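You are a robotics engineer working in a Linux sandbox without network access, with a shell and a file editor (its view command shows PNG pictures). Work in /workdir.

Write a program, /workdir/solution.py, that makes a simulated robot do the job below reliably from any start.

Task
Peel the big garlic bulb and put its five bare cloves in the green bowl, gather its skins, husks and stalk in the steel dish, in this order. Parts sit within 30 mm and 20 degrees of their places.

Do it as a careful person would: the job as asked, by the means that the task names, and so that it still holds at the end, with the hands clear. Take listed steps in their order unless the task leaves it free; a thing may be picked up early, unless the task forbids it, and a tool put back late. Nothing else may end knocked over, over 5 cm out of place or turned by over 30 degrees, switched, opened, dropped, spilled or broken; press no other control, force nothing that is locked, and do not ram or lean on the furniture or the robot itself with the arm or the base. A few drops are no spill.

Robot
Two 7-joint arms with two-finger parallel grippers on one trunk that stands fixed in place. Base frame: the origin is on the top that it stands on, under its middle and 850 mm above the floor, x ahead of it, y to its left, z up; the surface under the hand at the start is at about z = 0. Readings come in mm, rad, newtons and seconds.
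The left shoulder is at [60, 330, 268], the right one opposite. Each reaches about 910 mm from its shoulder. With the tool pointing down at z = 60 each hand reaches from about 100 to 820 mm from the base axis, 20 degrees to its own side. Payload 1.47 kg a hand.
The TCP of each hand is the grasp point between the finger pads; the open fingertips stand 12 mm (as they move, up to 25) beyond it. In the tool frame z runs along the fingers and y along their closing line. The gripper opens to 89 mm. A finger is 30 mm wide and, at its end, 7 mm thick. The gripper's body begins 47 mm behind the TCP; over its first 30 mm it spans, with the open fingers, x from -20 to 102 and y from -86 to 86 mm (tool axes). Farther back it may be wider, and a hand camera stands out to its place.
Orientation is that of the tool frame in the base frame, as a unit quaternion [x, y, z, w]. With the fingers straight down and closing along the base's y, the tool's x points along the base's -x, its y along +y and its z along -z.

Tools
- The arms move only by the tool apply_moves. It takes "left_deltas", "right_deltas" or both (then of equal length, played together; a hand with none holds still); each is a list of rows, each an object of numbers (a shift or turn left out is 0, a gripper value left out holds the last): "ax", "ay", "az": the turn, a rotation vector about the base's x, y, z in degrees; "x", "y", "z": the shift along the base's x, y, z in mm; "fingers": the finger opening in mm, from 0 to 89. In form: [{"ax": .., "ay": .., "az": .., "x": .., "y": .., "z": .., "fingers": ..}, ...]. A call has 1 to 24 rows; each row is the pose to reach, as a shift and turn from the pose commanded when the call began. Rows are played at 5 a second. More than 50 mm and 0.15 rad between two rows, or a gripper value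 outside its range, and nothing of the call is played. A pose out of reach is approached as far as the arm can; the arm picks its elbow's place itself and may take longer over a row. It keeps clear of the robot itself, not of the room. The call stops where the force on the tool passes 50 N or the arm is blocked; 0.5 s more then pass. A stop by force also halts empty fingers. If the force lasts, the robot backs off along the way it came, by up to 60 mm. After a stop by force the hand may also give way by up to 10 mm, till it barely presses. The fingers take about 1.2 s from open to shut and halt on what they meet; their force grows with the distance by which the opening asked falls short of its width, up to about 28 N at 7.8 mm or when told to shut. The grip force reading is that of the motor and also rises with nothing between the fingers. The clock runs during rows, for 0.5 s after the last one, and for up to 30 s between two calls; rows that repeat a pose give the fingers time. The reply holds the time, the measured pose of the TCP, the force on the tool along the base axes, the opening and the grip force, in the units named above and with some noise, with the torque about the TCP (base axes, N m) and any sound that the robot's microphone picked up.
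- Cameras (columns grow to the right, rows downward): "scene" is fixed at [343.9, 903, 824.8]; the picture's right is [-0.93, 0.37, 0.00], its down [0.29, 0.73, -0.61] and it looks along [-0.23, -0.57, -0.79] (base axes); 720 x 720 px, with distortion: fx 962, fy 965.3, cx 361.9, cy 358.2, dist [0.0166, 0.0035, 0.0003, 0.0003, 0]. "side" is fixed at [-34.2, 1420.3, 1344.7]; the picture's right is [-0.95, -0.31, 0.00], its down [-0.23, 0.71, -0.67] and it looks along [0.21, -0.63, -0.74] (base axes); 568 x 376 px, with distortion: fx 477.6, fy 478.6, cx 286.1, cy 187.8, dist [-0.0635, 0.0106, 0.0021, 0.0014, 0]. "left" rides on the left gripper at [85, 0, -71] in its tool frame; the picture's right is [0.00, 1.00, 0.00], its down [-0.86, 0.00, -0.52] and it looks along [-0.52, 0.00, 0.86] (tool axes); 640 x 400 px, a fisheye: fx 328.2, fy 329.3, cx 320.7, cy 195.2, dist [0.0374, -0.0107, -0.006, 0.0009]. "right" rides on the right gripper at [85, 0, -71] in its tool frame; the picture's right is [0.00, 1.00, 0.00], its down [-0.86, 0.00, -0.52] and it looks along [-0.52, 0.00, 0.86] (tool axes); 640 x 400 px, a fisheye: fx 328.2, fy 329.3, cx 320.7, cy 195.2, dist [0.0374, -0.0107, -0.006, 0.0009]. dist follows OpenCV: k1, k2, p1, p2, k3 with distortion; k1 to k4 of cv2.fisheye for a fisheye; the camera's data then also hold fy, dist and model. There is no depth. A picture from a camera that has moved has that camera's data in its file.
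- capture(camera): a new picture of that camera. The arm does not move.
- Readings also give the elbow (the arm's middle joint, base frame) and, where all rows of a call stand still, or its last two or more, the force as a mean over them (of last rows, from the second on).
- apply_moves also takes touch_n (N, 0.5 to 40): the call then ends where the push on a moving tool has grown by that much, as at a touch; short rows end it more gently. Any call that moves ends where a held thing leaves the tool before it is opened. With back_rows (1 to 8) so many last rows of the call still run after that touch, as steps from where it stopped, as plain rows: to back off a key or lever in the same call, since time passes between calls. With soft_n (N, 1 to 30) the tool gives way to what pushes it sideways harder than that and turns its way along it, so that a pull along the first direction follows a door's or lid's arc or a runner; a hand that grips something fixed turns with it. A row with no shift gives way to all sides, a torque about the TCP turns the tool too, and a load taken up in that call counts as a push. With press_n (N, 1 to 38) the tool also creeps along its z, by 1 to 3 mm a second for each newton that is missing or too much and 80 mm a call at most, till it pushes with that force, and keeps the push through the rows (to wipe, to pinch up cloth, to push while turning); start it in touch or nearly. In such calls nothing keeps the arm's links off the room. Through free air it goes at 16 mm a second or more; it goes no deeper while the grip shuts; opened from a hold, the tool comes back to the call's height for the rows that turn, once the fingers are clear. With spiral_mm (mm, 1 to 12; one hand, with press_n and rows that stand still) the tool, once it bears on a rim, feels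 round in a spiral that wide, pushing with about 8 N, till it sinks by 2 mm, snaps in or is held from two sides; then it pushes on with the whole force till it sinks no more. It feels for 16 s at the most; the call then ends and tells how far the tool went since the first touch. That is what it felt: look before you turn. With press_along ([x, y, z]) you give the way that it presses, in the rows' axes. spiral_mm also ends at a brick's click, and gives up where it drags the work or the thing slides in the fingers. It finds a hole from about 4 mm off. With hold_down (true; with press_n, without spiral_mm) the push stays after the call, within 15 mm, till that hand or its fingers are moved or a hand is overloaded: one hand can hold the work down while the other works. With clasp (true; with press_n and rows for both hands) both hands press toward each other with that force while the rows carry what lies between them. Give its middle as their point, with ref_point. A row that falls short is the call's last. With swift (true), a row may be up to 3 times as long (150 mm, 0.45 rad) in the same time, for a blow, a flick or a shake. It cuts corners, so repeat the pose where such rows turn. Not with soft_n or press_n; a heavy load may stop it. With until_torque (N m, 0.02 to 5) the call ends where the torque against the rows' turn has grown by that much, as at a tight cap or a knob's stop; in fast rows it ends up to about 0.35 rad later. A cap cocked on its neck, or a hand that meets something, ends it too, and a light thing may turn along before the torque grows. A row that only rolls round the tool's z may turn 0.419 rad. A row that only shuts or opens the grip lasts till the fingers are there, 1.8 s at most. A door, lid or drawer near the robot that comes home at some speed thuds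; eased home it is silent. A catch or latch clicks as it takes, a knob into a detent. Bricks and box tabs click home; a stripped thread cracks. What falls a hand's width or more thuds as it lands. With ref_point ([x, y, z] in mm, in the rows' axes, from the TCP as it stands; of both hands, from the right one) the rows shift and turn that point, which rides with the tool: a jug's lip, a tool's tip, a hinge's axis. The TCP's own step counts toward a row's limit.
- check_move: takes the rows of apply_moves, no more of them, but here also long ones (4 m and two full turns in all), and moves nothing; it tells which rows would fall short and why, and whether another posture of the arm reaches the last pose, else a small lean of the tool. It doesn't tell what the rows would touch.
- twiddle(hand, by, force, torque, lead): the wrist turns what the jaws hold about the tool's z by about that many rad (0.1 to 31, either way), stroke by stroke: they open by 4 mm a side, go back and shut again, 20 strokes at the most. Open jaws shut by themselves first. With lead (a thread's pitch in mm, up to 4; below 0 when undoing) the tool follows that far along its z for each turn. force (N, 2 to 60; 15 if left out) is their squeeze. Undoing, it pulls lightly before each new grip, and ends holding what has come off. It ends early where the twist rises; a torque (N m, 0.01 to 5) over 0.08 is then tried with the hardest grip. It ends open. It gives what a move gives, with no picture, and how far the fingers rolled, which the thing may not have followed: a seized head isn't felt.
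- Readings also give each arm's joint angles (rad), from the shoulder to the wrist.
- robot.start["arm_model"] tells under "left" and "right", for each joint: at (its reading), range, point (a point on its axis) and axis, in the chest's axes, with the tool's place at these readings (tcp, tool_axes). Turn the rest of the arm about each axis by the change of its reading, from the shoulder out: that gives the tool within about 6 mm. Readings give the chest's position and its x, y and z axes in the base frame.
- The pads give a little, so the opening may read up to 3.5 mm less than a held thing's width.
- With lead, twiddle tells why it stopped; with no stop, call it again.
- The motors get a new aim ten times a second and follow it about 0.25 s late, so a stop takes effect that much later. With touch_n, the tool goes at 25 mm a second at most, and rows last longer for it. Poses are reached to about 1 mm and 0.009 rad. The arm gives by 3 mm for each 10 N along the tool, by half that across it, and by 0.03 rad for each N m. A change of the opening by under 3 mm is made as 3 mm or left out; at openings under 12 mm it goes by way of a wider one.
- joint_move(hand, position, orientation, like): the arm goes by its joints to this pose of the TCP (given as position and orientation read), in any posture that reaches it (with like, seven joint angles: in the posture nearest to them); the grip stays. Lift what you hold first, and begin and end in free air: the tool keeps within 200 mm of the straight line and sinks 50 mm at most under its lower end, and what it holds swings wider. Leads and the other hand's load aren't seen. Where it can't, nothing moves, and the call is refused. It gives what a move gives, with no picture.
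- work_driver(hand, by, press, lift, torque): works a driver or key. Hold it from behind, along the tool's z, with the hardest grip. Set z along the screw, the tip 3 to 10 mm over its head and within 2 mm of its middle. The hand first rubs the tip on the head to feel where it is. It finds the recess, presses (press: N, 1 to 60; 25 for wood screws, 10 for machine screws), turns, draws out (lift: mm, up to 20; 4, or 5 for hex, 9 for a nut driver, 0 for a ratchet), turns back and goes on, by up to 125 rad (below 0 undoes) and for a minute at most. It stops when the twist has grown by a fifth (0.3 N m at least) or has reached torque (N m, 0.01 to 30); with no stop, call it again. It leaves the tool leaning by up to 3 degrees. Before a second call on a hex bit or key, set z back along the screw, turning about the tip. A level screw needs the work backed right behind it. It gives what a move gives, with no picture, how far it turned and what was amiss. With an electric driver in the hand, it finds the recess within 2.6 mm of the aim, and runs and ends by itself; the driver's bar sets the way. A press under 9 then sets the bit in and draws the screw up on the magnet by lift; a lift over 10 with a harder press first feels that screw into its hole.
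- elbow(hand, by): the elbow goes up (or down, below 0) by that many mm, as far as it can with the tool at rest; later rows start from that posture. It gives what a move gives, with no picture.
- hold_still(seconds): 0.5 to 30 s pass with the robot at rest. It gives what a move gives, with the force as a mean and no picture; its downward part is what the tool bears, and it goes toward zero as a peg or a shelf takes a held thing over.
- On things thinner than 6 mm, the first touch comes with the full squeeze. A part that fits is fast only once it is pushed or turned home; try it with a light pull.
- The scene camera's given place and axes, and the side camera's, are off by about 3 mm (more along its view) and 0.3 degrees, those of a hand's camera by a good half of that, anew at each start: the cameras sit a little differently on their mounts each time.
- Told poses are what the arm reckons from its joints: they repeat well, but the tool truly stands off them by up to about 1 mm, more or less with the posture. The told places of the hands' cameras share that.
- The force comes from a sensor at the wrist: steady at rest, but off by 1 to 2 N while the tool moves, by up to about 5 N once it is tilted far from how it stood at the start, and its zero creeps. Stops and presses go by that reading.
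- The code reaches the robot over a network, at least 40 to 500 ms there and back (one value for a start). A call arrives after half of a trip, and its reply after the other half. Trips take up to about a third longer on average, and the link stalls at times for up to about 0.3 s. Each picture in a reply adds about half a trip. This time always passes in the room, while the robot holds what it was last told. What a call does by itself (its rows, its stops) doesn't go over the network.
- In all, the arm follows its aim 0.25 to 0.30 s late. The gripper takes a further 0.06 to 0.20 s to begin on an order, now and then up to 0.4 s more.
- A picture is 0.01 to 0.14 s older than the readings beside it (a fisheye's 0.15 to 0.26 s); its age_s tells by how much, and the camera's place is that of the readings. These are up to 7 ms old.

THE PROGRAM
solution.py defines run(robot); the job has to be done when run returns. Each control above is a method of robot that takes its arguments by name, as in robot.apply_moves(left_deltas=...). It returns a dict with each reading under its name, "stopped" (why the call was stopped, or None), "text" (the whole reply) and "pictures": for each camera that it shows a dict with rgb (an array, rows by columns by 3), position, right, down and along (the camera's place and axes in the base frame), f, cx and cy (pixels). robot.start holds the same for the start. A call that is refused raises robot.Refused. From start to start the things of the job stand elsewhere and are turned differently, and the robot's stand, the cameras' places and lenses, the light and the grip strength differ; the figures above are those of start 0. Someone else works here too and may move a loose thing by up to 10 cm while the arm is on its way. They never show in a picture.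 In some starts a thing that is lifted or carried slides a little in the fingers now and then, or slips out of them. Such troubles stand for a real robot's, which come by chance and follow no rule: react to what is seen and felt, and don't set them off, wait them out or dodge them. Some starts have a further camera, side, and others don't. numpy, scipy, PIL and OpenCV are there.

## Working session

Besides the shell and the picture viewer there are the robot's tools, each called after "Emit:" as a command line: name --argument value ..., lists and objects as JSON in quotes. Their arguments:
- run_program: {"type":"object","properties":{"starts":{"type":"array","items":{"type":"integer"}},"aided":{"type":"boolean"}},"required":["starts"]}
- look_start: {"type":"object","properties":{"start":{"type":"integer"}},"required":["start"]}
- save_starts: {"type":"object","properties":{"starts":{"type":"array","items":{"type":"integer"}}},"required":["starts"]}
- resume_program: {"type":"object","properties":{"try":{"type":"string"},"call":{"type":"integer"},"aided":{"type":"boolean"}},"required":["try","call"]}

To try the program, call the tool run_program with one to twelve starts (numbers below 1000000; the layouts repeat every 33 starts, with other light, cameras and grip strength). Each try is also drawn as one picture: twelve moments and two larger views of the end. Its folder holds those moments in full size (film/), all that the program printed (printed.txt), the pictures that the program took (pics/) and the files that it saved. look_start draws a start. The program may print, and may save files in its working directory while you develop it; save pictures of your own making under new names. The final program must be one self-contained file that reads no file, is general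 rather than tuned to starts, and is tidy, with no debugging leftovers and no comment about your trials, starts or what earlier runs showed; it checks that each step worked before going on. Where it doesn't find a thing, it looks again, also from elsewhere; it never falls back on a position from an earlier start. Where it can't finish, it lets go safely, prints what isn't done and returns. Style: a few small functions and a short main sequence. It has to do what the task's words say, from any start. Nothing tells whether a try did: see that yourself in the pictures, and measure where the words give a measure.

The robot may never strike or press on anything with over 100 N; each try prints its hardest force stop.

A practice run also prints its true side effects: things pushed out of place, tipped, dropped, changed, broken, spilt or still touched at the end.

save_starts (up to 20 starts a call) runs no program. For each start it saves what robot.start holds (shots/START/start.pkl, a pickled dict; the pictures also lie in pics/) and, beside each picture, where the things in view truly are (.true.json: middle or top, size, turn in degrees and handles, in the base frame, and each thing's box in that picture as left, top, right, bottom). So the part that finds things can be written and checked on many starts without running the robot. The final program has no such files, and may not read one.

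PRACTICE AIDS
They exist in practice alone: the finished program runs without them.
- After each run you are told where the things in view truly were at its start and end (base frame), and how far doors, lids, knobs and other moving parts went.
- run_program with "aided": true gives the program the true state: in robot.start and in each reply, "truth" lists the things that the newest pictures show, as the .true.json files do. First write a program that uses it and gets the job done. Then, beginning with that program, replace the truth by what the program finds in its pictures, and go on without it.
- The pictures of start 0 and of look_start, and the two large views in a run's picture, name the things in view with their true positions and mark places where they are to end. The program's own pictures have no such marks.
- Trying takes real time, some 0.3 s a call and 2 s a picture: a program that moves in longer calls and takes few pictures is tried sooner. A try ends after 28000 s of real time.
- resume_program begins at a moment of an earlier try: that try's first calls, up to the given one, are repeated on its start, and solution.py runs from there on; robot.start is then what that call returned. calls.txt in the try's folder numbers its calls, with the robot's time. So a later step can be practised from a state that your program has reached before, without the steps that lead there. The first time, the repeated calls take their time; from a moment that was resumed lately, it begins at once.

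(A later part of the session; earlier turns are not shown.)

```bash
cd /workdir && ls && cat mkf.sh mkfinal.sh && wc -l src/*.py && cat src/d_find.py
```

```text
dev
lg.sh
mk.sh
mkf.sh
mkfinal.sh
mky.sh
out
pics
runs
shots
solution.py
src
start0
#!/bin/bash
cat src/a_base.py src/dev.py src/b_bulb.py src/c_fit.py src/d_find.py src/e_room.py src/f_peel.py src/g_main.py > solution.py
python3 -c "exec(open('solution.py').read())"; wc -l solution.py
#!/bin/bash
python3 - <<'PY'
import re
parts=[]
for n in "a_base b_bulb c_fit d_find e_room f_peel g_main".split():
    lines=[]
    for l in open(f'/workdir/src/{n}.py').read().split('\n'):
        if l.rstrip().endswith('#DEV'): continue
        lines.append(l.replace('#FINAL ',''))
    parts.append('\n'.join(lines).strip('\n'))
open('/workdir/out/final.py','w').write('\n\n\n'.join(parts)+'\n')
PY
python3 -c "exec(open('/workdir/out/final.py').read())"; wc -l /workdir/out/final.py
grep -n "DEV\|log(\|heard()\|dev_\|truth" /workdir/out/final.py
python3 -m pyflakes /workdir/out/final.py 2>&1 | head
   242 src/a_base.py
    31 src/b_bulb.py
    83 src/c_fit.py
   193 src/d_find.py
    50 src/dev.py
   202 src/e_room.py
   347 src/f_peel.py
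   155 src/g_main.py
   103 src/j1.py
    65 src/j2.py
    22 src/k1.py
    13 src/poses.py
    16 src/x1.py
    19 src/x2.py
    11 src/x3.py
    29 src/x4.py
    20 src/x5.py
    25 src/x6.py
    16 src/x7.py
    33 src/xq.py
    78 src/xs.py
    32 src/y0.py
    46 src/y1.py
    27 src/y10.py
     5 src/y11.py
    34 src/y12.py
    13 src/y13.py
    11 src/y2.py
    17 src/y3.py
    30 src/y4.py
    24 src/y5.py
    32 src/y6.py
    44 src/y7.py
    34 src/y8.py
    50 src/y9.py
  2152 total
# ---------------------------------------------------------------- finding things on the counter

CELL = 2.0
BOWL_RADIUS, BOWL_HEIGHT = 76, 68
DISH_HALF, DISH_HEIGHT = np.array([100.0, 85.0]), 60
BOARD_RADIUS, BOARD_HEIGHT = 72, 8
# A piece's points are its plan; origin is its angle on the bulb, and failed lists the closing directions that missed it.
Piece = namedtuple("Piece", "kind place points origin failed", defaults=[None, ()])


def patch(centre, half_x, half_y):
    """A grid of points on the counter."""
    return np.moveaxis(np.mgrid[-half_x:half_x + 1:CELL, -half_y:half_y + 1:CELL, 0:1], 0, -1)[:, :, 0] + centre * (X + Y)


def ramp(value, low, high):
    return np.clip((value - low) / (high - low), 0, 1)


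def tints(logs):
    """Brightness, and how much red and blue there is beside green; all as logarithms."""
    return logs.mean(-1), logs[..., 0] - logs[..., 1], logs[..., 2] - logs[..., 1]


def green(logs):
    level, red, blue = tints(logs)
    return ramp(-red, 0.1, 0.18) * ramp(-blue, 0.03, 0.1) * ramp(level, 3.5, 3.9)


def purple(logs):
    level, red, blue = tints(logs)
    return ramp(red, 0.04, 0.14) * ramp(blue, -0.12, -0.04) * ramp(blue - red, 0.25, 0.1) * ramp(level, 3.5, 3.9)


def pale(logs):
    level, red, blue = tints(logs)
    return ramp(level, 4.2, 4.5) * ramp(abs(red), 0.2, 0.13)


def yellow(logs):
    return ramp(-tints(logs)[2], 0.13, 0.19)


def cream(logs):
    return pale(logs) * ramp(-tints(logs)[2], 0.1, 0.17)


def wooden(logs):
    level, red, blue = tints(logs)
    return ramp(red, 0.1, 0.18) * ramp(red - blue, 0.35, 0.5)


def plan(views, points, measure):
    """The measure of the colours at these points, as a mean over the views that show them."""
    maps = np.array([measure(view.colours(points)) for view in views])
    return (np.nansum(maps, 0) / np.maximum(np.isfinite(maps).sum(0), 1)).astype(np.float32)


def mean_over(image, shape):
    return cv2.filter2D(image.astype(np.float32), -1, np.float32(shape / shape.sum()), borderType=cv2.BORDER_CONSTANT)


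def ring(inner, outer):
    reach = np.linalg.norm(patch(0, outer, outer), axis=-1)
    return (reach >= inner) & (reach <= outer)


def best_place(grid, score, least):
    index = np.unravel_index(score.argmax(), score.shape)
    DEV['score'] = score[index]  #DEV
    return pose(grid[index]) if score[index] > least else None


def find_bowl(views, grid):
    greens = plan(views, grid + BOWL_HEIGHT * Z, green)
    return best_place(grid, mean_over(greens, ring(0, BOWL_RADIUS)) - mean_over(greens, ring(BOWL_RADIUS, 96)), 0.35)


def find_bulb(views, grid):
    """A pale round body with purple tabs over it, on a wooden board."""
    body, tabs = plan(views, grid + 28 * Z, pale), plan(views, grid + 55 * Z, purple)
    round_ = mean_over(np.maximum(body, tabs), ring(0, 28)) - mean_over(body, ring(36, 50))
    return best_place(grid, round_ * np.minimum(mean_over(tabs, ring(0, 16)), 0.25), 0.05)


def dish_distance(points):
    """How far points lie outside the dish's rim, in its own frame."""
    over = abs(points[..., :2]) - (DISH_HALF - 20)
    return np.linalg.norm(np.maximum(over, 0), axis=-1) + np.minimum(over.max(-1), 0) - 20


def edge_runs(logs):
    """Edge strength as a complex number whose angle is twice the edge's."""
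    level = cv2.GaussianBlur(logs.mean(-1), (0, 0), 0.8)
    slope = cv2.Sobel(level, -1, 0, 1) / 8 + 1j * cv2.Sobel(level, -1, 1, 0) / 8
    return slope ** 2 * (abs(slope) ** 2 + 0.05 ** 2) ** -1


def find_dish(views, grid):
    """The pose at which the dish's rim lies on edges along all four of its sides."""
    runs = [plan(views, grid + DISH_HEIGHT * Z, lambda logs: part(edge_runs(logs))) for part in (np.real, np.imag)]
    scores = {}
    for angle in range(0, 180, 5):
        local = carry(turn(-angle * Z), patch(0, 130, 130))
        rim = np.exp(-(dish_distance(local) / 3) ** 2)
        along = runs[0] * np.cos(np.radians(2 * angle)) + runs[1] * np.sin(np.radians(2 * angle))
        straight = abs(local[..., :2]) < DISH_HALF - 20
        sides = [(1 - 2 * axis) * mean_over(along, rim * (sign * local[..., axis] > 0) * straight[..., 1 - axis])
                 for axis in (0, 1) for sign in (1, -1)]
        scores[angle] = (np.mean(sides, 0) + np.min(sides, 0)) / 2
    angle = max(scores, key=lambda angle: scores[angle].max())
    place = best_place(grid, scores[angle], 0.17)
    return None if place is None else place @ turn(angle * Z)


def bright(view, points, least=0.3):
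    """How far the colours there stand out from the dark counter, without being the board's or the bowl's."""
    logs = view.colours(points)
    return ramp(logs[..., 0] - view.counter_level, least, least + 0.5) * (1 - wooden(logs)) * (1 - green(logs))


def blobs(mask, seen, thickness):
    """The mask's parts that lie wholly in the seen region; parts with several cores that thick are split up."""
    labels, count = ndimage.label(ndimage.binary_opening(mask, np.ones((2, 2))))
    areas = np.bincount(labels.ravel()) * CELL ** 2
    for number in np.setdiff1d(range(1, count + 1), labels[~ndimage.binary_erosion(seen, iterations=2)]):
        if 200 < areas[number] < 5000:
            blob = labels == number
            cores = ndimage.label(ndimage.distance_transform_edt(blob) * CELL > thickness / 2, np.ones((3, 3)))[0]
            owner = cores[tuple(ndimage.distance_transform_edt(cores == 0, return_distances=False, return_indices=True))]
            yield from (blob & (owner == core) for core in np.unique(owner[blob]))


def is_glare(votes, blob):
    """Glare has no sharp outline: in its faintest view it is little brighter than its surroundings in their darkest."""
    around = abs(ndimage.distance_transform_edt(~blob) * CELL - 9) < 3
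    DEV['glare'] = [round(float(x), 2) for x in (np.fmin.reduce(votes)[blob].mean(), np.nan_to_num(votes[:, around], nan=1).mean(1).min())]  #DEV
    return np.fmin.reduce(votes)[blob].mean() - np.nan_to_num(votes[:, around], nan=1).mean(1).min() < 0.56


def find_pieces(views, grid):
    """The loose parts of the garlic: purple husks, and what is bright in all views, cream cloves or pale skins and stalk."""
    votes = np.array([bright(view, grid + 10 * Z) for view in views])
    seen = np.isfinite(votes).sum(0) > 1
    husks = ndimage.binary_closing(plan(views, grid + 7 * Z, purple) > 0.35, ring(0, 4))
    solid = (np.fmin.reduce(votes) > 0.5) & ~ndimage.binary_dilation(husks, ring(0, 4))
    creamy = mean_over(solid * (plan(views, grid + 10 * Z, yellow) - 0.5), ring(0, 8)) > 0
    pieces = []
    for kind, mask, thickness, least in (("husk", husks, 18, 450), ("clove", solid & creamy, 13, 200), ("skin", solid & ~creamy, 22, 500)):
        for blob in blobs(mask, seen, thickness):
            points = grid[blob]
            DEV['glare'] = []  #DEV
            if len(points) * CELL ** 2 > least and (kind == "husk" or not is_glare(votes, blob)):
                width, length = np.sqrt(12 * np.linalg.eigvalsh(np.cov(points[:, :2].T)))
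                belly = np.average(points, 0, ndimage.distance_transform_edt(blob)[blob] ** (4 * (kind == "husk")))
                pieces.append(Piece("stalk" if kind == "skin" and length > 4 * width else kind, belly, points))
                DEV.setdefault('feats', {})[tuple(belly)] = [int(len(points) * CELL ** 2), int(length), int(width), round(float(plan(views, points[None] + 10 * Z, yellow).mean()), 2)] + DEV['glare'] + [np.linalg.norm(belly - points.mean(0))]  #DEV
    return pieces


def whole_skin(views, place):
    """The skin that lies near a place, shaded parts included: of its ways to rest, the one whose silhouettes fit best."""
    def cover(view, brightness, points):
        shadow = view.origin + (points + place - view.origin) * view.origin[2] / (view.origin[2] - points[:, 2:])
        silhouette = np.histogram2d(*(shadow - place)[:, :2].T, bins=np.arange(-71, 72, CELL))[0] > 0
        return cv2.filter2D(brightness, -1, np.float32(silhouette), borderType=cv2.BORDER_CONSTANT)

    grid, shell = patch(place, 70, 70), np.vstack([BODIES["skin"], TABS["skin"]])[::3]
    maps = [np.float32(np.nan_to_num(bright(view, grid, 0.1) - 0.6)) for view in views]
    near, fits = np.linalg.norm(grid - place, axis=-1) < 28, []
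    for pitch, angle in product((88, 27, -90, -160), range(0, 360, 10)):
        points = carry(turn(angle * Z) @ turn(pitch * Y), shell - shell.mean(0))
        score = sum(cover(*pair, points - points[:, 2].min() * Z) for pair in zip(views, maps))[near]
        fits.append((score.max(), grid[near][score.argmax()], points[::9] * (X + Y)))
    DEV['fits'] = [round(float(max(f[0] for f in fits[36 * k:36 * k + 36]))) for k in range(4)]  #DEV
    _, middle, points = max(fits, key=lambda fit: fit[0])
    return Piece("skin", middle, middle + points)


def bulb_pose(views, rough):
    """The pose of the standing bulb: its place from its outline, its turn from its pale and purple tabs."""
    def tab_share(kind, measure, angle):
        ends = TABS[kind][TABS[kind][:, 2] > TABS[kind][:, 2].max() - 5][::9]
        return plan(views, np.array([carry(frame @ turn((angle + own) * Z), ends) for own in ANGLES[kind]]), measure).mean()

    body = np.vstack([BODIES["stalk"], BODIES["skin"], BODIES["skin"] * (-1, -1, 1)])
    shift, _ = fit_outlines([(view, None) for view in views], body, lambda shift, shot: pose([*shift, 0]) @ rough,
                            np.full(2, 6.0), (7, 5, 3, 2, 1.5))
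    frame = pose([*shift, 0]) @ rough
    angle = max(range(0, 360, 3), key=lambda angle: tab_share("skin", pale, angle) + tab_share("husk", purple, angle))
    return frame @ turn(angle * Z)
```

```bash
cd /workdir && cat dev/bp4.py; echo ------; cat dev/bp5.py; echo -----; cat dev/bp.py; echo ----; cat dev/vw.py
```

```text
exec(open('/workdir/dev/bp.py').read().split('if __name__')[0])
S=pickle.load(open('out/bp.pkl','rb')); seen=set(); out=[]
A=np.arange(0,360,6)
parts=[(kind,carry(turn(a*Z),sh[kind])[::2]) for kind in ('skin','husk') for a in ANGLES[kind] for sh in (BODIES,TABS)]+[('stalk',BODIES['stalk'])]
PT=np.vstack([p for k,p in parts]); HK=np.concatenate([np.full(len(p),k=='husk') for k,p in parts])
def grey(logs):
    level,red,blue=tints(logs); return ramp(level,3.9,4.2)*ramp(abs(red),0.13,0.07)
def reddish(logs):
    level,red,blue=tints(logs); return ramp(red,0.02,0.1)*ramp(red-blue,0.3,0.2)
def work(s):
    key=(s[0][0].split('_')[1].split('/')[0],tuple(s[0][1]))
    views=[loadv(f)['view'] for f,c,y in s]; c,y=np.array(s[0][1],float),s[0][2]
    found=find_bulb(views,patch(c,60,60)); rough=pose((c[2]-52)*Z)@found
    body = np.vstack([BODIES["stalk"], BODIES["skin"], BODIES["skin"] * (-1, -1, 1)])
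    shift,_=fit_outlines([(view, None) for view in views], body, lambda shift, shot: pose([*shift, 0]) @ rough, np.full(2, 6.0), (7, 5, 3, 2, 1.5))
    frame=pose([*shift,0])@rough; sc={}
    for a in A:
        P=carry(frame@turn(a*Z),PT); t={}
        for v in views:
            n=draw(v,P)[0]; n=n[n>=0]; L=v.colours(P[n][None])[0]; h=HK[n]
            for name,m,sel in (('Hp',purple,h),('Sp',purple,~h),('Hr',reddish,h),('Sr',reddish,~h),('Sg',grey,~h),('Hg',grey,h),('Sl',pale,~h),('Sw',wooden,~h),('Hw',wooden,h)): t[name]=t.get(name,0)+np.nansum(m(L[sel]))
            t['H']=t.get('H',0)+h.sum(); t['S']=t.get('S',0)+(~h).sum()
        for k in t: sc.setdefault(k,[]).append(t[k])
    return key,y,np.linalg.norm(frame[:2,3]-c[:2]),{k:np.array(v,float) for k,v in sc.items()}
U={(s[0][0].split('_')[1].split('/')[0],tuple(s[0][1])):s for s in S}
from multiprocessing import Pool
pickle.dump(Pool(2).map(work,list(U.values())),open('out/bp4.pkl','wb'))
------
import pickle,numpy as np
out=pickle.load(open('out/bp4.pkl','rb')); A=np.arange(0,360,6); w=lambda a,p=360:(a+p/2)%p-p/2
def ev(name,period=360):
    M=[]
    for key,y,e,s in out:
        v=eval(name,dict(s)); d=abs(w(A-y,period)); M.append((round(float((v[d<12].max()-v[d>24].max())/v.std()),2),key[0][5:]))
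    print(name,period,sorted(M)[:6],'median',np.median([m[0] for m in M]))
for n in ('Hp','Hp-Sp','Hr-Sr','Hp-H/2','Sg-S/2','Sg-S/2+Hp-H/2','Sg-S/2+Hr-H/2','Sg-S/2+Hp-H/2-Sp-Hg','Sg-S/2+Hr-H/3-Sr','Sg-S/2+Hp-H/3-Sp','Sg-S*.3+Hp-H*.3','Sg-S*.7+Hp-H*.3','Sl-S/2+Hp-H/3'): ev(n); ev(n,180)
-----
exec(open('/workdir/dev/vw.py').read())
DEV={}
for n in 'b_bulb c_fit d_find'.split(): exec(open(f'/workdir/src/{n}.py').read())
def sets():
    S=[]
    for r in sorted(glob.glob('runs/*')):
        cur=[]
        for f in sorted(glob.glob(r+'/v/*.pkl'))[:14]:
            d=pickle.load(open(f,'rb'))
            t=[t for t in d['truth'] if t['name']=='big garlic stalk']
            if d['tag']=='bulb' and t:
                if cur and cur[-1][1]!=t[0]['centre']: cur=[]
                cur.append((f,t[0]['centre'],t[0]['yaw']))
                if len(cur)==2: S.append(cur[:])
    return S
if __name__=='__main__':
    S=sets(); print(len(S)); pickle.dump(S,open('out/bp.pkl','wb'))
    ims=[]
    for s in S:
        if '109_start3322' in s[0][0]:
            ims+=[zoom(loadv(f)['view'],np.array(c,float),50,300) for f,c,y in s]
    sheet(ims,4)
----
import sys,pickle,glob,numpy as np,cv2
exec(open('/workdir/src/a_base.py').read())
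def loadv(f):
    d=pickle.load(open(f,'rb')); r=d['read']; d['view']=View(d['pic'],type('A',(),dict(name=d['arm'],camera_offset=d.get('off',np.zeros(3)),gap=lambda s:r[d['arm']+'_finger_gap']))())
    for h in('left','right'): d[h]=pose(r[h+'_position'],Rotation.from_quat(r[h+'_orientation']).as_matrix())
    return d
def zoom(v,p,half=40,px=400):
    z=unit(p-v.origin); x=unit(np.cross(v.axes[1],z)); y=np.cross(z,x); g=np.linspace(-half,half,px)
    P=p+g[None,:,None]*x+g[:,None,None]*y
    return cv2.remap(v.rgb,v.project(P).astype(np.float32),None,cv2.INTER_CUBIC)
def sheet(ims,cols,name='out/m.png'):
    ims=list(ims)
    while len(ims)%cols: ims.append(np.zeros_like(ims[0]))
    cv2.imwrite('/workdir/'+name,np.vstack([np.hstack(ims[i:i+cols]) for i in range(0,len(ims),cols)])[...,::-1])
```

```bash
cd /workdir && cat src/a_base.py src/dev.py src/b_bulb.py src/c_fit.py
```

```text
"""Peel a garlic bulb: bare cloves into the green bowl, then skins, husks and stalk into the steel dish.

One hand holds the bulb by its stalk and turns it, the other pulls the pieces off.
Lengths are in mm, angles in degrees, and a pose is a 4 x 4 matrix.
"""
from collections import namedtuple
from contextlib import suppress
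from itertools import product

import cv2
import numpy as np
from scipy import interpolate, ndimage, spatial
from scipy.spatial.transform import Rotation

X, Y, Z = np.eye(3)
NEAR, FAR = 275, 690    # the distances from its base between which an arm works upright
FRONT, HIGH = 375, 200  # a hand travels behind this x and above this z
COUNTER_TINT = np.array([-0.06, 0, -0.015])


class GiveUp(Exception):
    """The job cannot go on."""


# ---------------------------------------------------------------- geometry

def unit(v):
    return np.asarray(v, float) / np.linalg.norm(v)


def heading(angle):
    return np.array([np.cos(np.radians(angle)), np.sin(np.radians(angle)), 0.0])


def azimuth(v):
    return np.degrees(np.arctan2(v[1], v[0]))


def wrap(angle, period=360):
    return (angle + period / 2) % period - period / 2


def pose(position=(0, 0, 0), rotation=np.eye(3)):
    out = np.eye(4)
    out[:3, :3], out[:3, 3] = rotation, position
    return out


def turn(vector, about=(0, 0, 0)):
    """The turn by a rotation vector about a point."""
    rotation = Rotation.from_rotvec(vector, degrees=True).as_matrix()
    return pose(about - rotation @ about, rotation)


def turn_vector(rotation):
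    return Rotation.from_matrix(rotation[:3, :3]).as_rotvec(degrees=True)


def carry(frame, points):
    return np.asarray(points, float) @ frame[:3, :3].T + frame[:3, 3]


def downward(position, camera_side):
    """The tool pointing down, with its camera toward that azimuth."""
    x = heading(camera_side)
    return pose(position, np.column_stack([x, np.cross(x, Z), -Z]))


def aloft(frame):
    return pose([min(FRONT - frame[0, 3], 0), 0, max(HIGH - frame[2, 3], 0)]) @ frame


def tip_reach(opening):
    """How far the fingertips stand beyond the TCP."""
    return np.sqrt(55 ** 2 - (opening / 2 - 9) ** 2) - 30


# ---------------------------------------------------------------- robot

class View:
    """A picture of a hand's fisheye camera, as logarithms, its colour cast taken out by the look of the counter."""

    def __init__(self, picture, arm):
        self.arm, self.opening = arm, arm.gap()
        self.rgb = np.asarray(picture["rgb"])  #DEV
        self.axes = np.array([picture["right"], picture["down"], picture["along"]], float)
        self.origin = np.asarray(picture["position"], float) + arm.camera_offset @ self.axes
        self.focal = np.array([picture["f"], picture["fy"]])
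        self.centre = np.array([picture["cx"], picture["cy"]])
        self.dist = np.r_[picture["dist"][::-1], 1]
        self.logs = np.log(cv2.GaussianBlur(np.float32(picture["rgb"]), (0, 0), 0.8) + 12)
        upper = self.logs[:200:4, ::4].reshape(-1, 3)
        dark = upper[upper.mean(1) <= np.median(upper.mean(1))]
        self.logs -= np.clip(np.median(dark - dark[:, 1:2], 0) - COUNTER_TINT, -0.08, 0.08).astype(np.float32)
        self.counter_level = np.median(self.logs[::4, ::4, 0])
        self.slopes = [cv2.Sobel(np.log(np.exp(self.logs) + 13), -1, dx, 1 - dx) / 8 for dx in (1, 0)]

    def project(self, points):
        local = (points - self.origin) @ self.axes.T
        flat, depth = local[..., :2], local[..., 2:]
        radius = np.linalg.norm(flat, axis=-1, keepdims=True) + 1e-9
        angle = np.minimum(np.arctan2(radius, depth), 1.3)
        return flat / radius * angle * np.polyval(self.dist, angle ** 2) * self.focal + self.centre

    def colours(self, points):
        """The logarithms of the colours where the points show; NaN outside the picture and behind the fingers."""
        pixels = self.project(points).astype(np.float32)
        logs = cv2.remap(self.logs, pixels, None, cv2.INTER_LINEAR, borderValue=(np.nan,) * 4)
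        aside, below = abs(pixels[..., 0] - self.centre[0]), pixels[..., 1] - self.centre[1]
        width = 25 + 0.4 * below + 1.5 * np.maximum(below - 140, 0)
        logs[(below > 33) & (aside > 1.2 * self.opening - 4) & (aside < 1.4 * self.opening + width)] = np.nan
        return logs


class Arm:
    """One arm with its gripper and hand camera."""

    def __init__(self, robot, name, readings):
        self.robot, self.name, self.readings = robot, name, readings
        model = readings["arm_model"][name]
        self.base = np.add(model["point"][0], readings["chest position"]) * (X + Y)
        self.sense = np.sign(model["axis"][0][2])
        self.side = np.sign(self.base[1])
        self.aim, self.parking = self.measured(), downward([260, 510 * self.side, 300], 0)
        self.camera_offset = np.zeros(3)
        self.sounds, self.shut, self.lost_at = "", False, None

    def read(self, key):
        return np.asarray(self.readings[f"{self.name}_{key}"], float)

    def measured(self):
        return pose(self.read("position"), Rotation.from_quat(self.read("orientation")).as_matrix())

    def gap(self):
        return float(self.read("finger_gap"))

    def holds(self):
        return self.shut and self.gap() > 3

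    def distance(self, point):
        return np.linalg.norm((point - self.base)[:2])

    def bearing(self, point):
        return azimuth(point - self.base)

    def reaches(self, goal):
        """Whether the wrist is far enough from the base, and near enough to get there from above."""
        return NEAR < self.distance(carry(goal, -280 * Z)) < FAR

    def over(self, point, camera_side=0):
        """Fingertips at the point, the camera that far round from outward. Near the base the tool leans in,
        which keeps the elbow from swinging out behind."""
        bearing = self.bearing(point)
        lean = 25 * (self.distance(point) < NEAR) * heading(bearing + 90)
        return turn(lean, point) @ downward(point + 25 * Z, bearing + camera_side)

    def _done(self, reply, goal):
        self.readings.update(reply)
        self.sounds += str(reply.get("heard") or "")
        arrived = not reply["stopped"] and np.linalg.norm(self.read("position") - goal[:3, 3]) < 12
        dev_reply(self, reply, goal)  #DEV
        self.aim = goal if arrived else self.measured()
        if self.lost_at is None and (not self.holds() or "left the tool" in str(reply["stopped"])):
            self.lost_at = self.read("position")
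        return arrived

    def _play(self, shift, vector, count, rest, fingers=None, **options):
        rows = [dict(zip(("x", "y", "z", "ax", "ay", "az"), map(float, np.r_[shift, vector] * min(k / count, 1))))
                for k in range(1, count + rest + 1)]
        if fingers is not None:
            rows = [dict(row, fingers=float(fingers)) for row in rows]
        goal = pose(shift) @ turn(vector, self.aim[:3, 3]) @ self.aim
        return self._done(self.robot.apply_moves(**{f"{self.name}_deltas": rows}, **options), goal)

    def line(self, goal, step=35, rest=0, **options):
        """Go straight to a pose, so many mm a row. False if the move was stopped or fell short."""
        while rest or not np.allclose(goal, self.aim, atol=1e-3):
            shift, vector = goal[:3, 3] - self.aim[:3, 3], turn_vector(goal @ np.linalg.inv(self.aim))
            needed = int(max(np.linalg.norm(shift) / step, np.linalg.norm(vector) / 8)) + 1
            count = min(needed, 24 - rest)
            if not self._play(shift * count / needed, vector * count / needed, count, rest, **options):
                return False
            if count == needed:
                break
        return True

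    def shift(self, vector, **options):
        return self.line(pose(vector) @ self.aim, **options)

    def grip(self, opening):
        self.shut = opening == 0
        if self.shut:
            self.lost_at = None
        self._play(np.zeros(3), np.zeros(3), 1, 0, fingers=min(opening, 89))
        return self.gap()

    def roll(self, angle):
        """Turn about the tool's z, the way round that the last joint allows, stopping short of its limit."""
        now = -self.sense * np.degrees(self.read("joint angles")[6])
        angle = now - np.clip(wrap(now - angle), -168, 168)
        if abs(angle) > 2:
            self._play(np.zeros(3), self.aim[:3, 2] * angle, int(abs(angle) / 18) + 1, 1)

    def _swing(self, goal):
        """Go by the joints into a plain elbow-up posture, in two halves if the arc would bow out too far."""
        ends = self.aim[:3, 3], goal[:3, 3]
        if np.allclose(goal, self.aim, atol=1e-3):
            return True
        bow = self.base + heading(np.mean([self.bearing(p) for p in ends])) * np.mean([self.distance(p) for p in ends])
        if bow[0] > FRONT + 20:
            middle = np.array([FRONT - 30, bow[1], max(p[2] for p in ends)])
            return self._swing(downward(middle, self.bearing(middle))) and self._swing(goal)
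        bearing = self.bearing(goal[:3, 3] - 150 * goal[:3, 2])
        lean = np.cross(-Z, goal[:3, 2])
        upright = turn(-np.degrees(np.arcsin(np.linalg.norm(lean))) * unit(lean + 1e-9)) @ goal
        twist = np.radians(wrap(azimuth(upright[:3, 0]) - bearing))
        like = [self.sense * np.radians(bearing), -0.1, 0, 2.2, 0, 1.1, -self.sense * np.clip(twist, -3, 3)]
        try:
            reply = self.robot.joint_move(hand=self.name, position=goal[:3, 3].tolist(), like=np.array(like).tolist(),
                                          orientation=Rotation.from_matrix(goal[:3, :3]).as_quat().tolist())
        except self.robot.Refused as error:  #DEV
            log("joint_move refused", self.name, goal[:3, 3], goal[:3, 2], self.aim[:3, 3], str(error)[:150])  #DEV
        #FINAL except self.robot.Refused:
            return self.line(goal)
        return self._done(reply, goal)

    def travel(self, goal):
        """Go up into free air, across, and down to the goal; failing that, by way of the parking place."""
        for stops in ([goal], [goal], [self.parking, goal]):
            if all(self.line(aloft(self.aim)) and self._swing(aloft(stop)) and self.line(stop) for stop in stops):
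                return
        raise GiveUp(f"the {self.name} arm's way is blocked")

    def park(self):
        self.travel(self.parking)

    def look(self):
        reply = self.robot.capture(camera=self.name)
        dev_look(self, reply)  #DEV
        return View(reply["pictures"][self.name], self)




# dev helpers
import os, pickle
DEV = dict(n=0, truth=[], f=None, snd='', tag='')
def log(*a):
    if DEV['f'] is None: DEV['f'] = open('log.txt', 'w')
    print(*[np.round(x, 1).tolist() if isinstance(x, np.ndarray) else round(float(x), 2) if isinstance(x, (float, np.floating)) else x for x in a], file=DEV['f'], flush=True)
def dev_reply(arm, r, goal):
    z = [(k, v) for k, v in r.items() if ('sound' in k or 'heard' in k) and v]
    if z: DEV['snd'] += '<%s>' % z[0][1]; DEV['key'] = z[0][0]
    if r['stopped'] and 'changed by as much' not in r['stopped']: log('  STOP', arm.name, r['clock'], r['stopped'][:90])
    e = np.linalg.norm(arm.measured()[:3, 3] - goal[:3, 3])
    if e > 6 and not r['stopped']: log('  SHORT', arm.name, r['clock'], e, goal[:3, 3], arm.read('joint angles'))
    DEV['elbow'] = min(DEV.get('elbow', (99,)), (round(arm.read('elbow')[0]), np.round(goal[:3, 3]).tolist(), np.round(goal[:3, 2], 1).tolist()))
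def heard():
    s, DEV['snd'] = DEV['snd'], ''
    return s
def dev_look(arm, r):
    DEV['n'] += 1; DEV['truth'] = r.get('truth', [])
    os.makedirs('v', exist_ok=True)
    pickle.dump(dict(pic=r['pictures'][arm.name], truth=DEV['truth'], arm=arm.name, tag=DEV['tag'], extra=DEV.get('extra'), off=arm.camera_offset.copy(),
                     read={k: v for k, v in arm.readings.items() if k.startswith(('left_', 'right_', 'clock'))}), open('v/%03d.pkl' % DEV['n'], 'wb'))
def truth(name, T=None):
    return [t for t in (DEV['truth'] if T is None else T) if t['name'].endswith(name)]

def dev_found(name, found, last):
    t = truth({'bulb': 'big garlic stalk', 'bowl': 'bowl', 'dish': 'steel dish'}[name])
    if found is None or np.linalg.norm((found[:3, 3] - last)[:2]) > 10 or (t and np.linalg.norm(found[:2, 3] - t[0]['centre'][:2]) > 5):
        log('   locate', name, None if found is None else found[:2, 3], DEV['score'], 'last', last[:2], 'true', t and t[0]['centre'][:2])
def dev_bulb(T):
    t = truth('big garlic stalk')
    log('bulb', T[:2, 3], azimuth(T[:3, 0]), 'true', t and (t[0]['centre'], t[0]['yaw']))
def dev_pieces(wanted, seen):
    o = []
    for p in seen:
        T = [t for t in DEV['truth'] if 'garlic' in t['name'] and 'board' not in t['name']]
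        t = min(T, key=lambda t: np.linalg.norm(t['centre'][:2] - p.place[:2])) if T else None
        e = np.linalg.norm(t['centre'][:2] - p.place[:2]) if t else 0
        if np.linalg.norm(p.place - wanted.place) < 30 or (t and (e > 14 or not t['name'].endswith(p.kind))):
            o.append('%s %s %s%s' % (p.kind, np.round(p.place - wanted.place)[:2].astype(int).tolist(), DEV['feats'][tuple(p.place)][:3], '' if not t else ' (%s %.0f)' % (t['name'][-5:], e)))
    log('  look', DEV['n'], wanted.kind, np.round(wanted.place[:2]), '; '.join(o))


def dev_state(bulb):
    if not DEV['truth']: return ''
    inv = np.linalg.inv(pose(bulb.mismatch) @ bulb.holder.measured() @ bulb.hold); n = dict(skin=0, husk=0, clove=0)
    for k in n:
        n[k] = sum(t['centre'][2] > 50 and 'big' in t['name'] or t['centre'][2] > 50 and k == 'husk' for t in truth(k))
    return 'up s%(skin)d h%(husk)d c%(clove)d' % n
# ---------------------------------------------------------------- the bulb's shape and pose
# Its frame has z along the stalk and a skin's tab toward x; z = 0 is the counter while it stands on its board.

ROOT = 8
ANGLES = {"skin": (0, 180), "husk": (162, 90, 18, 306, 234), "clove": (18, 90, 162, 234, 306)}


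def surface(rows, arc=None):
    """Dense points along rows of (radius, height): swept through an arc, or flat with a half width a row."""
    rows = np.array(rows, float)
    run = np.r_[0, np.cumsum(np.linalg.norm(np.diff(rows[:, :2], axis=0), axis=1))]
    points = []
    for radius, height, *half in interpolate.pchip_interpolate(run, rows, np.arange(0, run[-1], 0.45)):
        if arc:
            angles = np.radians(arc) * np.linspace(-0.5, 0.5, int(np.radians(arc) * radius / 0.45) + 2)
            points += [(radius * np.cos(a), radius * np.sin(a), height) for a in angles]
        else:
            points += [(radius, y, height) for y in np.linspace(-half[0], half[0], int(half[0] / 0.22))]
    return np.array(points)


BODIES = {
    "stalk": surface([(9, 9), (8.8, 12), (4, 12.2), (4.6, 40), (5.3, 70), (5.5, 96)], 360),
    "clove": surface([(8.4, 13.1), (17.8, 14.6), (23, 18.1), (25.3, 21.9), (24, 27), (14.5, 34.3), (4.7, 40)], 70),
    "husk": surface([(8.9, 12.2), (16.6, 12.9), (24.7, 17.1), (26.9, 21.9), (24.8, 29.2), (13.4, 36.4), (7, 41)], 70),
    "skin": surface([(8.9, 10.7), (15.8, 11.3), (24.4, 14.8), (28.8, 20.7), (27.2, 29.2), (16.3, 38.4), (15, 43.5)], 178),
}
TABS = {
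    "husk": surface([(7, 41, 4), (6.3, 47.9, 3.9), (7.9, 54.9, 3.9), (12.3, 60.6, 4.3), (16.3, 63.7, 4.2)]),
    "skin": surface([(15, 43.8, 10.8), (20.4, 47.8, 9.7), (30.4, 53.7, 8.3)]),
}


def bulb_points(left):
    """The surface points of the stalk and of the pieces left on it, given as their angles by kind."""
    parts = [(kind, angle) for kind in left for angle in left[kind] if kind != "clove" or angle not in left["husk"]]
    return np.vstack([BODIES["stalk"]] + [carry(turn(angle * Z), shapes[kind])
                                          for kind, angle in parts for shapes in (BODIES, TABS) if kind in shapes])


def behind_fingers(view, hand, points):
    """Which points the shut fingers of that hand hide."""
    eye, ends = carry(np.linalg.inv(hand), view.origin), carry(np.linalg.inv(hand), points)
    hidden = np.zeros(len(points), bool)
    for box in ([(-16, -13, 0), (16, 13, 26)], [(-16, -20, -60), (16, 20, 15)]):
        cuts = (np.array(box)[:, None] - eye) / (ends - eye + 1e-9)
        hidden |= cuts.min(0).max(1) < np.minimum(cuts.max(0).min(1), 1)
    return hidden


def draw(view, points):
    """A picture of the points, 1.5 pixels a cell: the nearest one's number (or -1) and its distance."""
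    cells = np.round(view.project(points) / 1.5).astype(int)
    cells -= cells.min(0) - 3
    distance = np.linalg.norm(points - view.origin, axis=1)
    order = np.argsort(-distance)
    nearest = np.full(cells.max(0)[::-1] + 4, -1)
    nearest[cells[order, 1], cells[order, 0]] = order
    return nearest, np.where(nearest < 0, distance.max() + 10, distance[nearest]).astype(np.float32)


def outline(view, points):
    """The numbers of the points on an outline, and its outward direction in the picture."""
    nearest, depth = draw(view, points)
    rows, columns = np.nonzero(cv2.dilate(depth, np.uint8([[0, 1, 0], [1, 1, 1], [0, 1, 0]])) - depth > 6)
    near = np.mgrid[-3:4, -3:4].reshape(2, -1)
    beyond = depth[rows[:, None] + near[0], columns[:, None] + near[1]] - depth[rows, columns, None] > 5
    outward = (beyond * np.exp(-(near ** 2).sum(0) / 5)) @ near[::-1].T
    size = np.linalg.norm(outward, axis=1)
    keep = size > 2
    return nearest[rows, columns][keep], outward[keep] / size[keep, None]


def edge_offsets(view, pixels, outward, spread):
    """How far outward of each pixel an edge lies, within about that spread, and how clear it is."""
    steps = np.linspace(-2.5, 2.5, 21) * spread
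    at = (pixels[:, None] + steps[:, None] * outward[:, None]).astype(np.float32)
    slopes = [cv2.remap(slope, at, None, cv2.INTER_LINEAR) for slope in view.slopes]
    across = np.linalg.norm(slopes[0] * outward[:, None, :1] + slopes[1] * outward[:, None, 1:], axis=2)
    weight = across ** 3 * np.exp(-0.5 * (steps / spread) ** 2) + 1e-12
    offset = weight @ steps / weight.sum(1)
    scatter = weight @ steps ** 2 / weight.sum(1) - offset ** 2
    strength = weight.max(1) ** (1 / 3)
    return offset, np.minimum(strength / 0.25, 1) ** 2 / (1 + scatter)


def fit_outlines(shots, points, place, doubts, spreads=(5, 4, 3, 2, 1.5, 1.2)):
    """The unknowns that lay the points' outlines on the pictures' edges, and the share of clear edges.

    A shot is (view, the holding hand's pose or None). place(unknowns, shot) gives the bulb's pose as seen
    there, and doubts tells how far from zero each unknown may be.
    """
    unknowns = np.zeros(len(doubts))
    for spread in spreads:
        marks = []
        for view, hand in shots:
            placed = carry(place(unknowns, (view, hand)), points)
            numbers, outward = outline(view, placed)
            if hand is not None:
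                seen = ~behind_fingers(view, hand, placed[numbers])
                numbers, outward = numbers[seen], outward[seen]
            marks.append((points[numbers], outward))
        for _ in range(3):
            slopes, misses, clear = [], [], []
            for shot, (marked, outward) in zip(shots, marks):
                pixels, *nudged = (shot[0].project(carry(place(unknowns + nudge, shot), marked))
                                   for nudge in np.vstack([0 * doubts, 0.01 * np.eye(len(doubts))]))
                offset, weight = edge_offsets(shot[0], pixels + 0.6 * outward, outward, spread)
                slopes.append((np.sum((nudged - pixels) * outward, axis=2) / 0.01 * weight ** 0.5).T)
                misses.append(offset * weight ** 0.5)
                clear.append(weight * np.exp(-offset ** 2))
            slopes, misses, prior = np.vstack(slopes), np.concatenate(misses), np.diag(10 / doubts ** 2)
            unknowns += np.linalg.solve(slopes.T @ slopes + prior, slopes.T @ misses - prior @ unknowns)
    return unknowns, np.concatenate(clear).mean()
```

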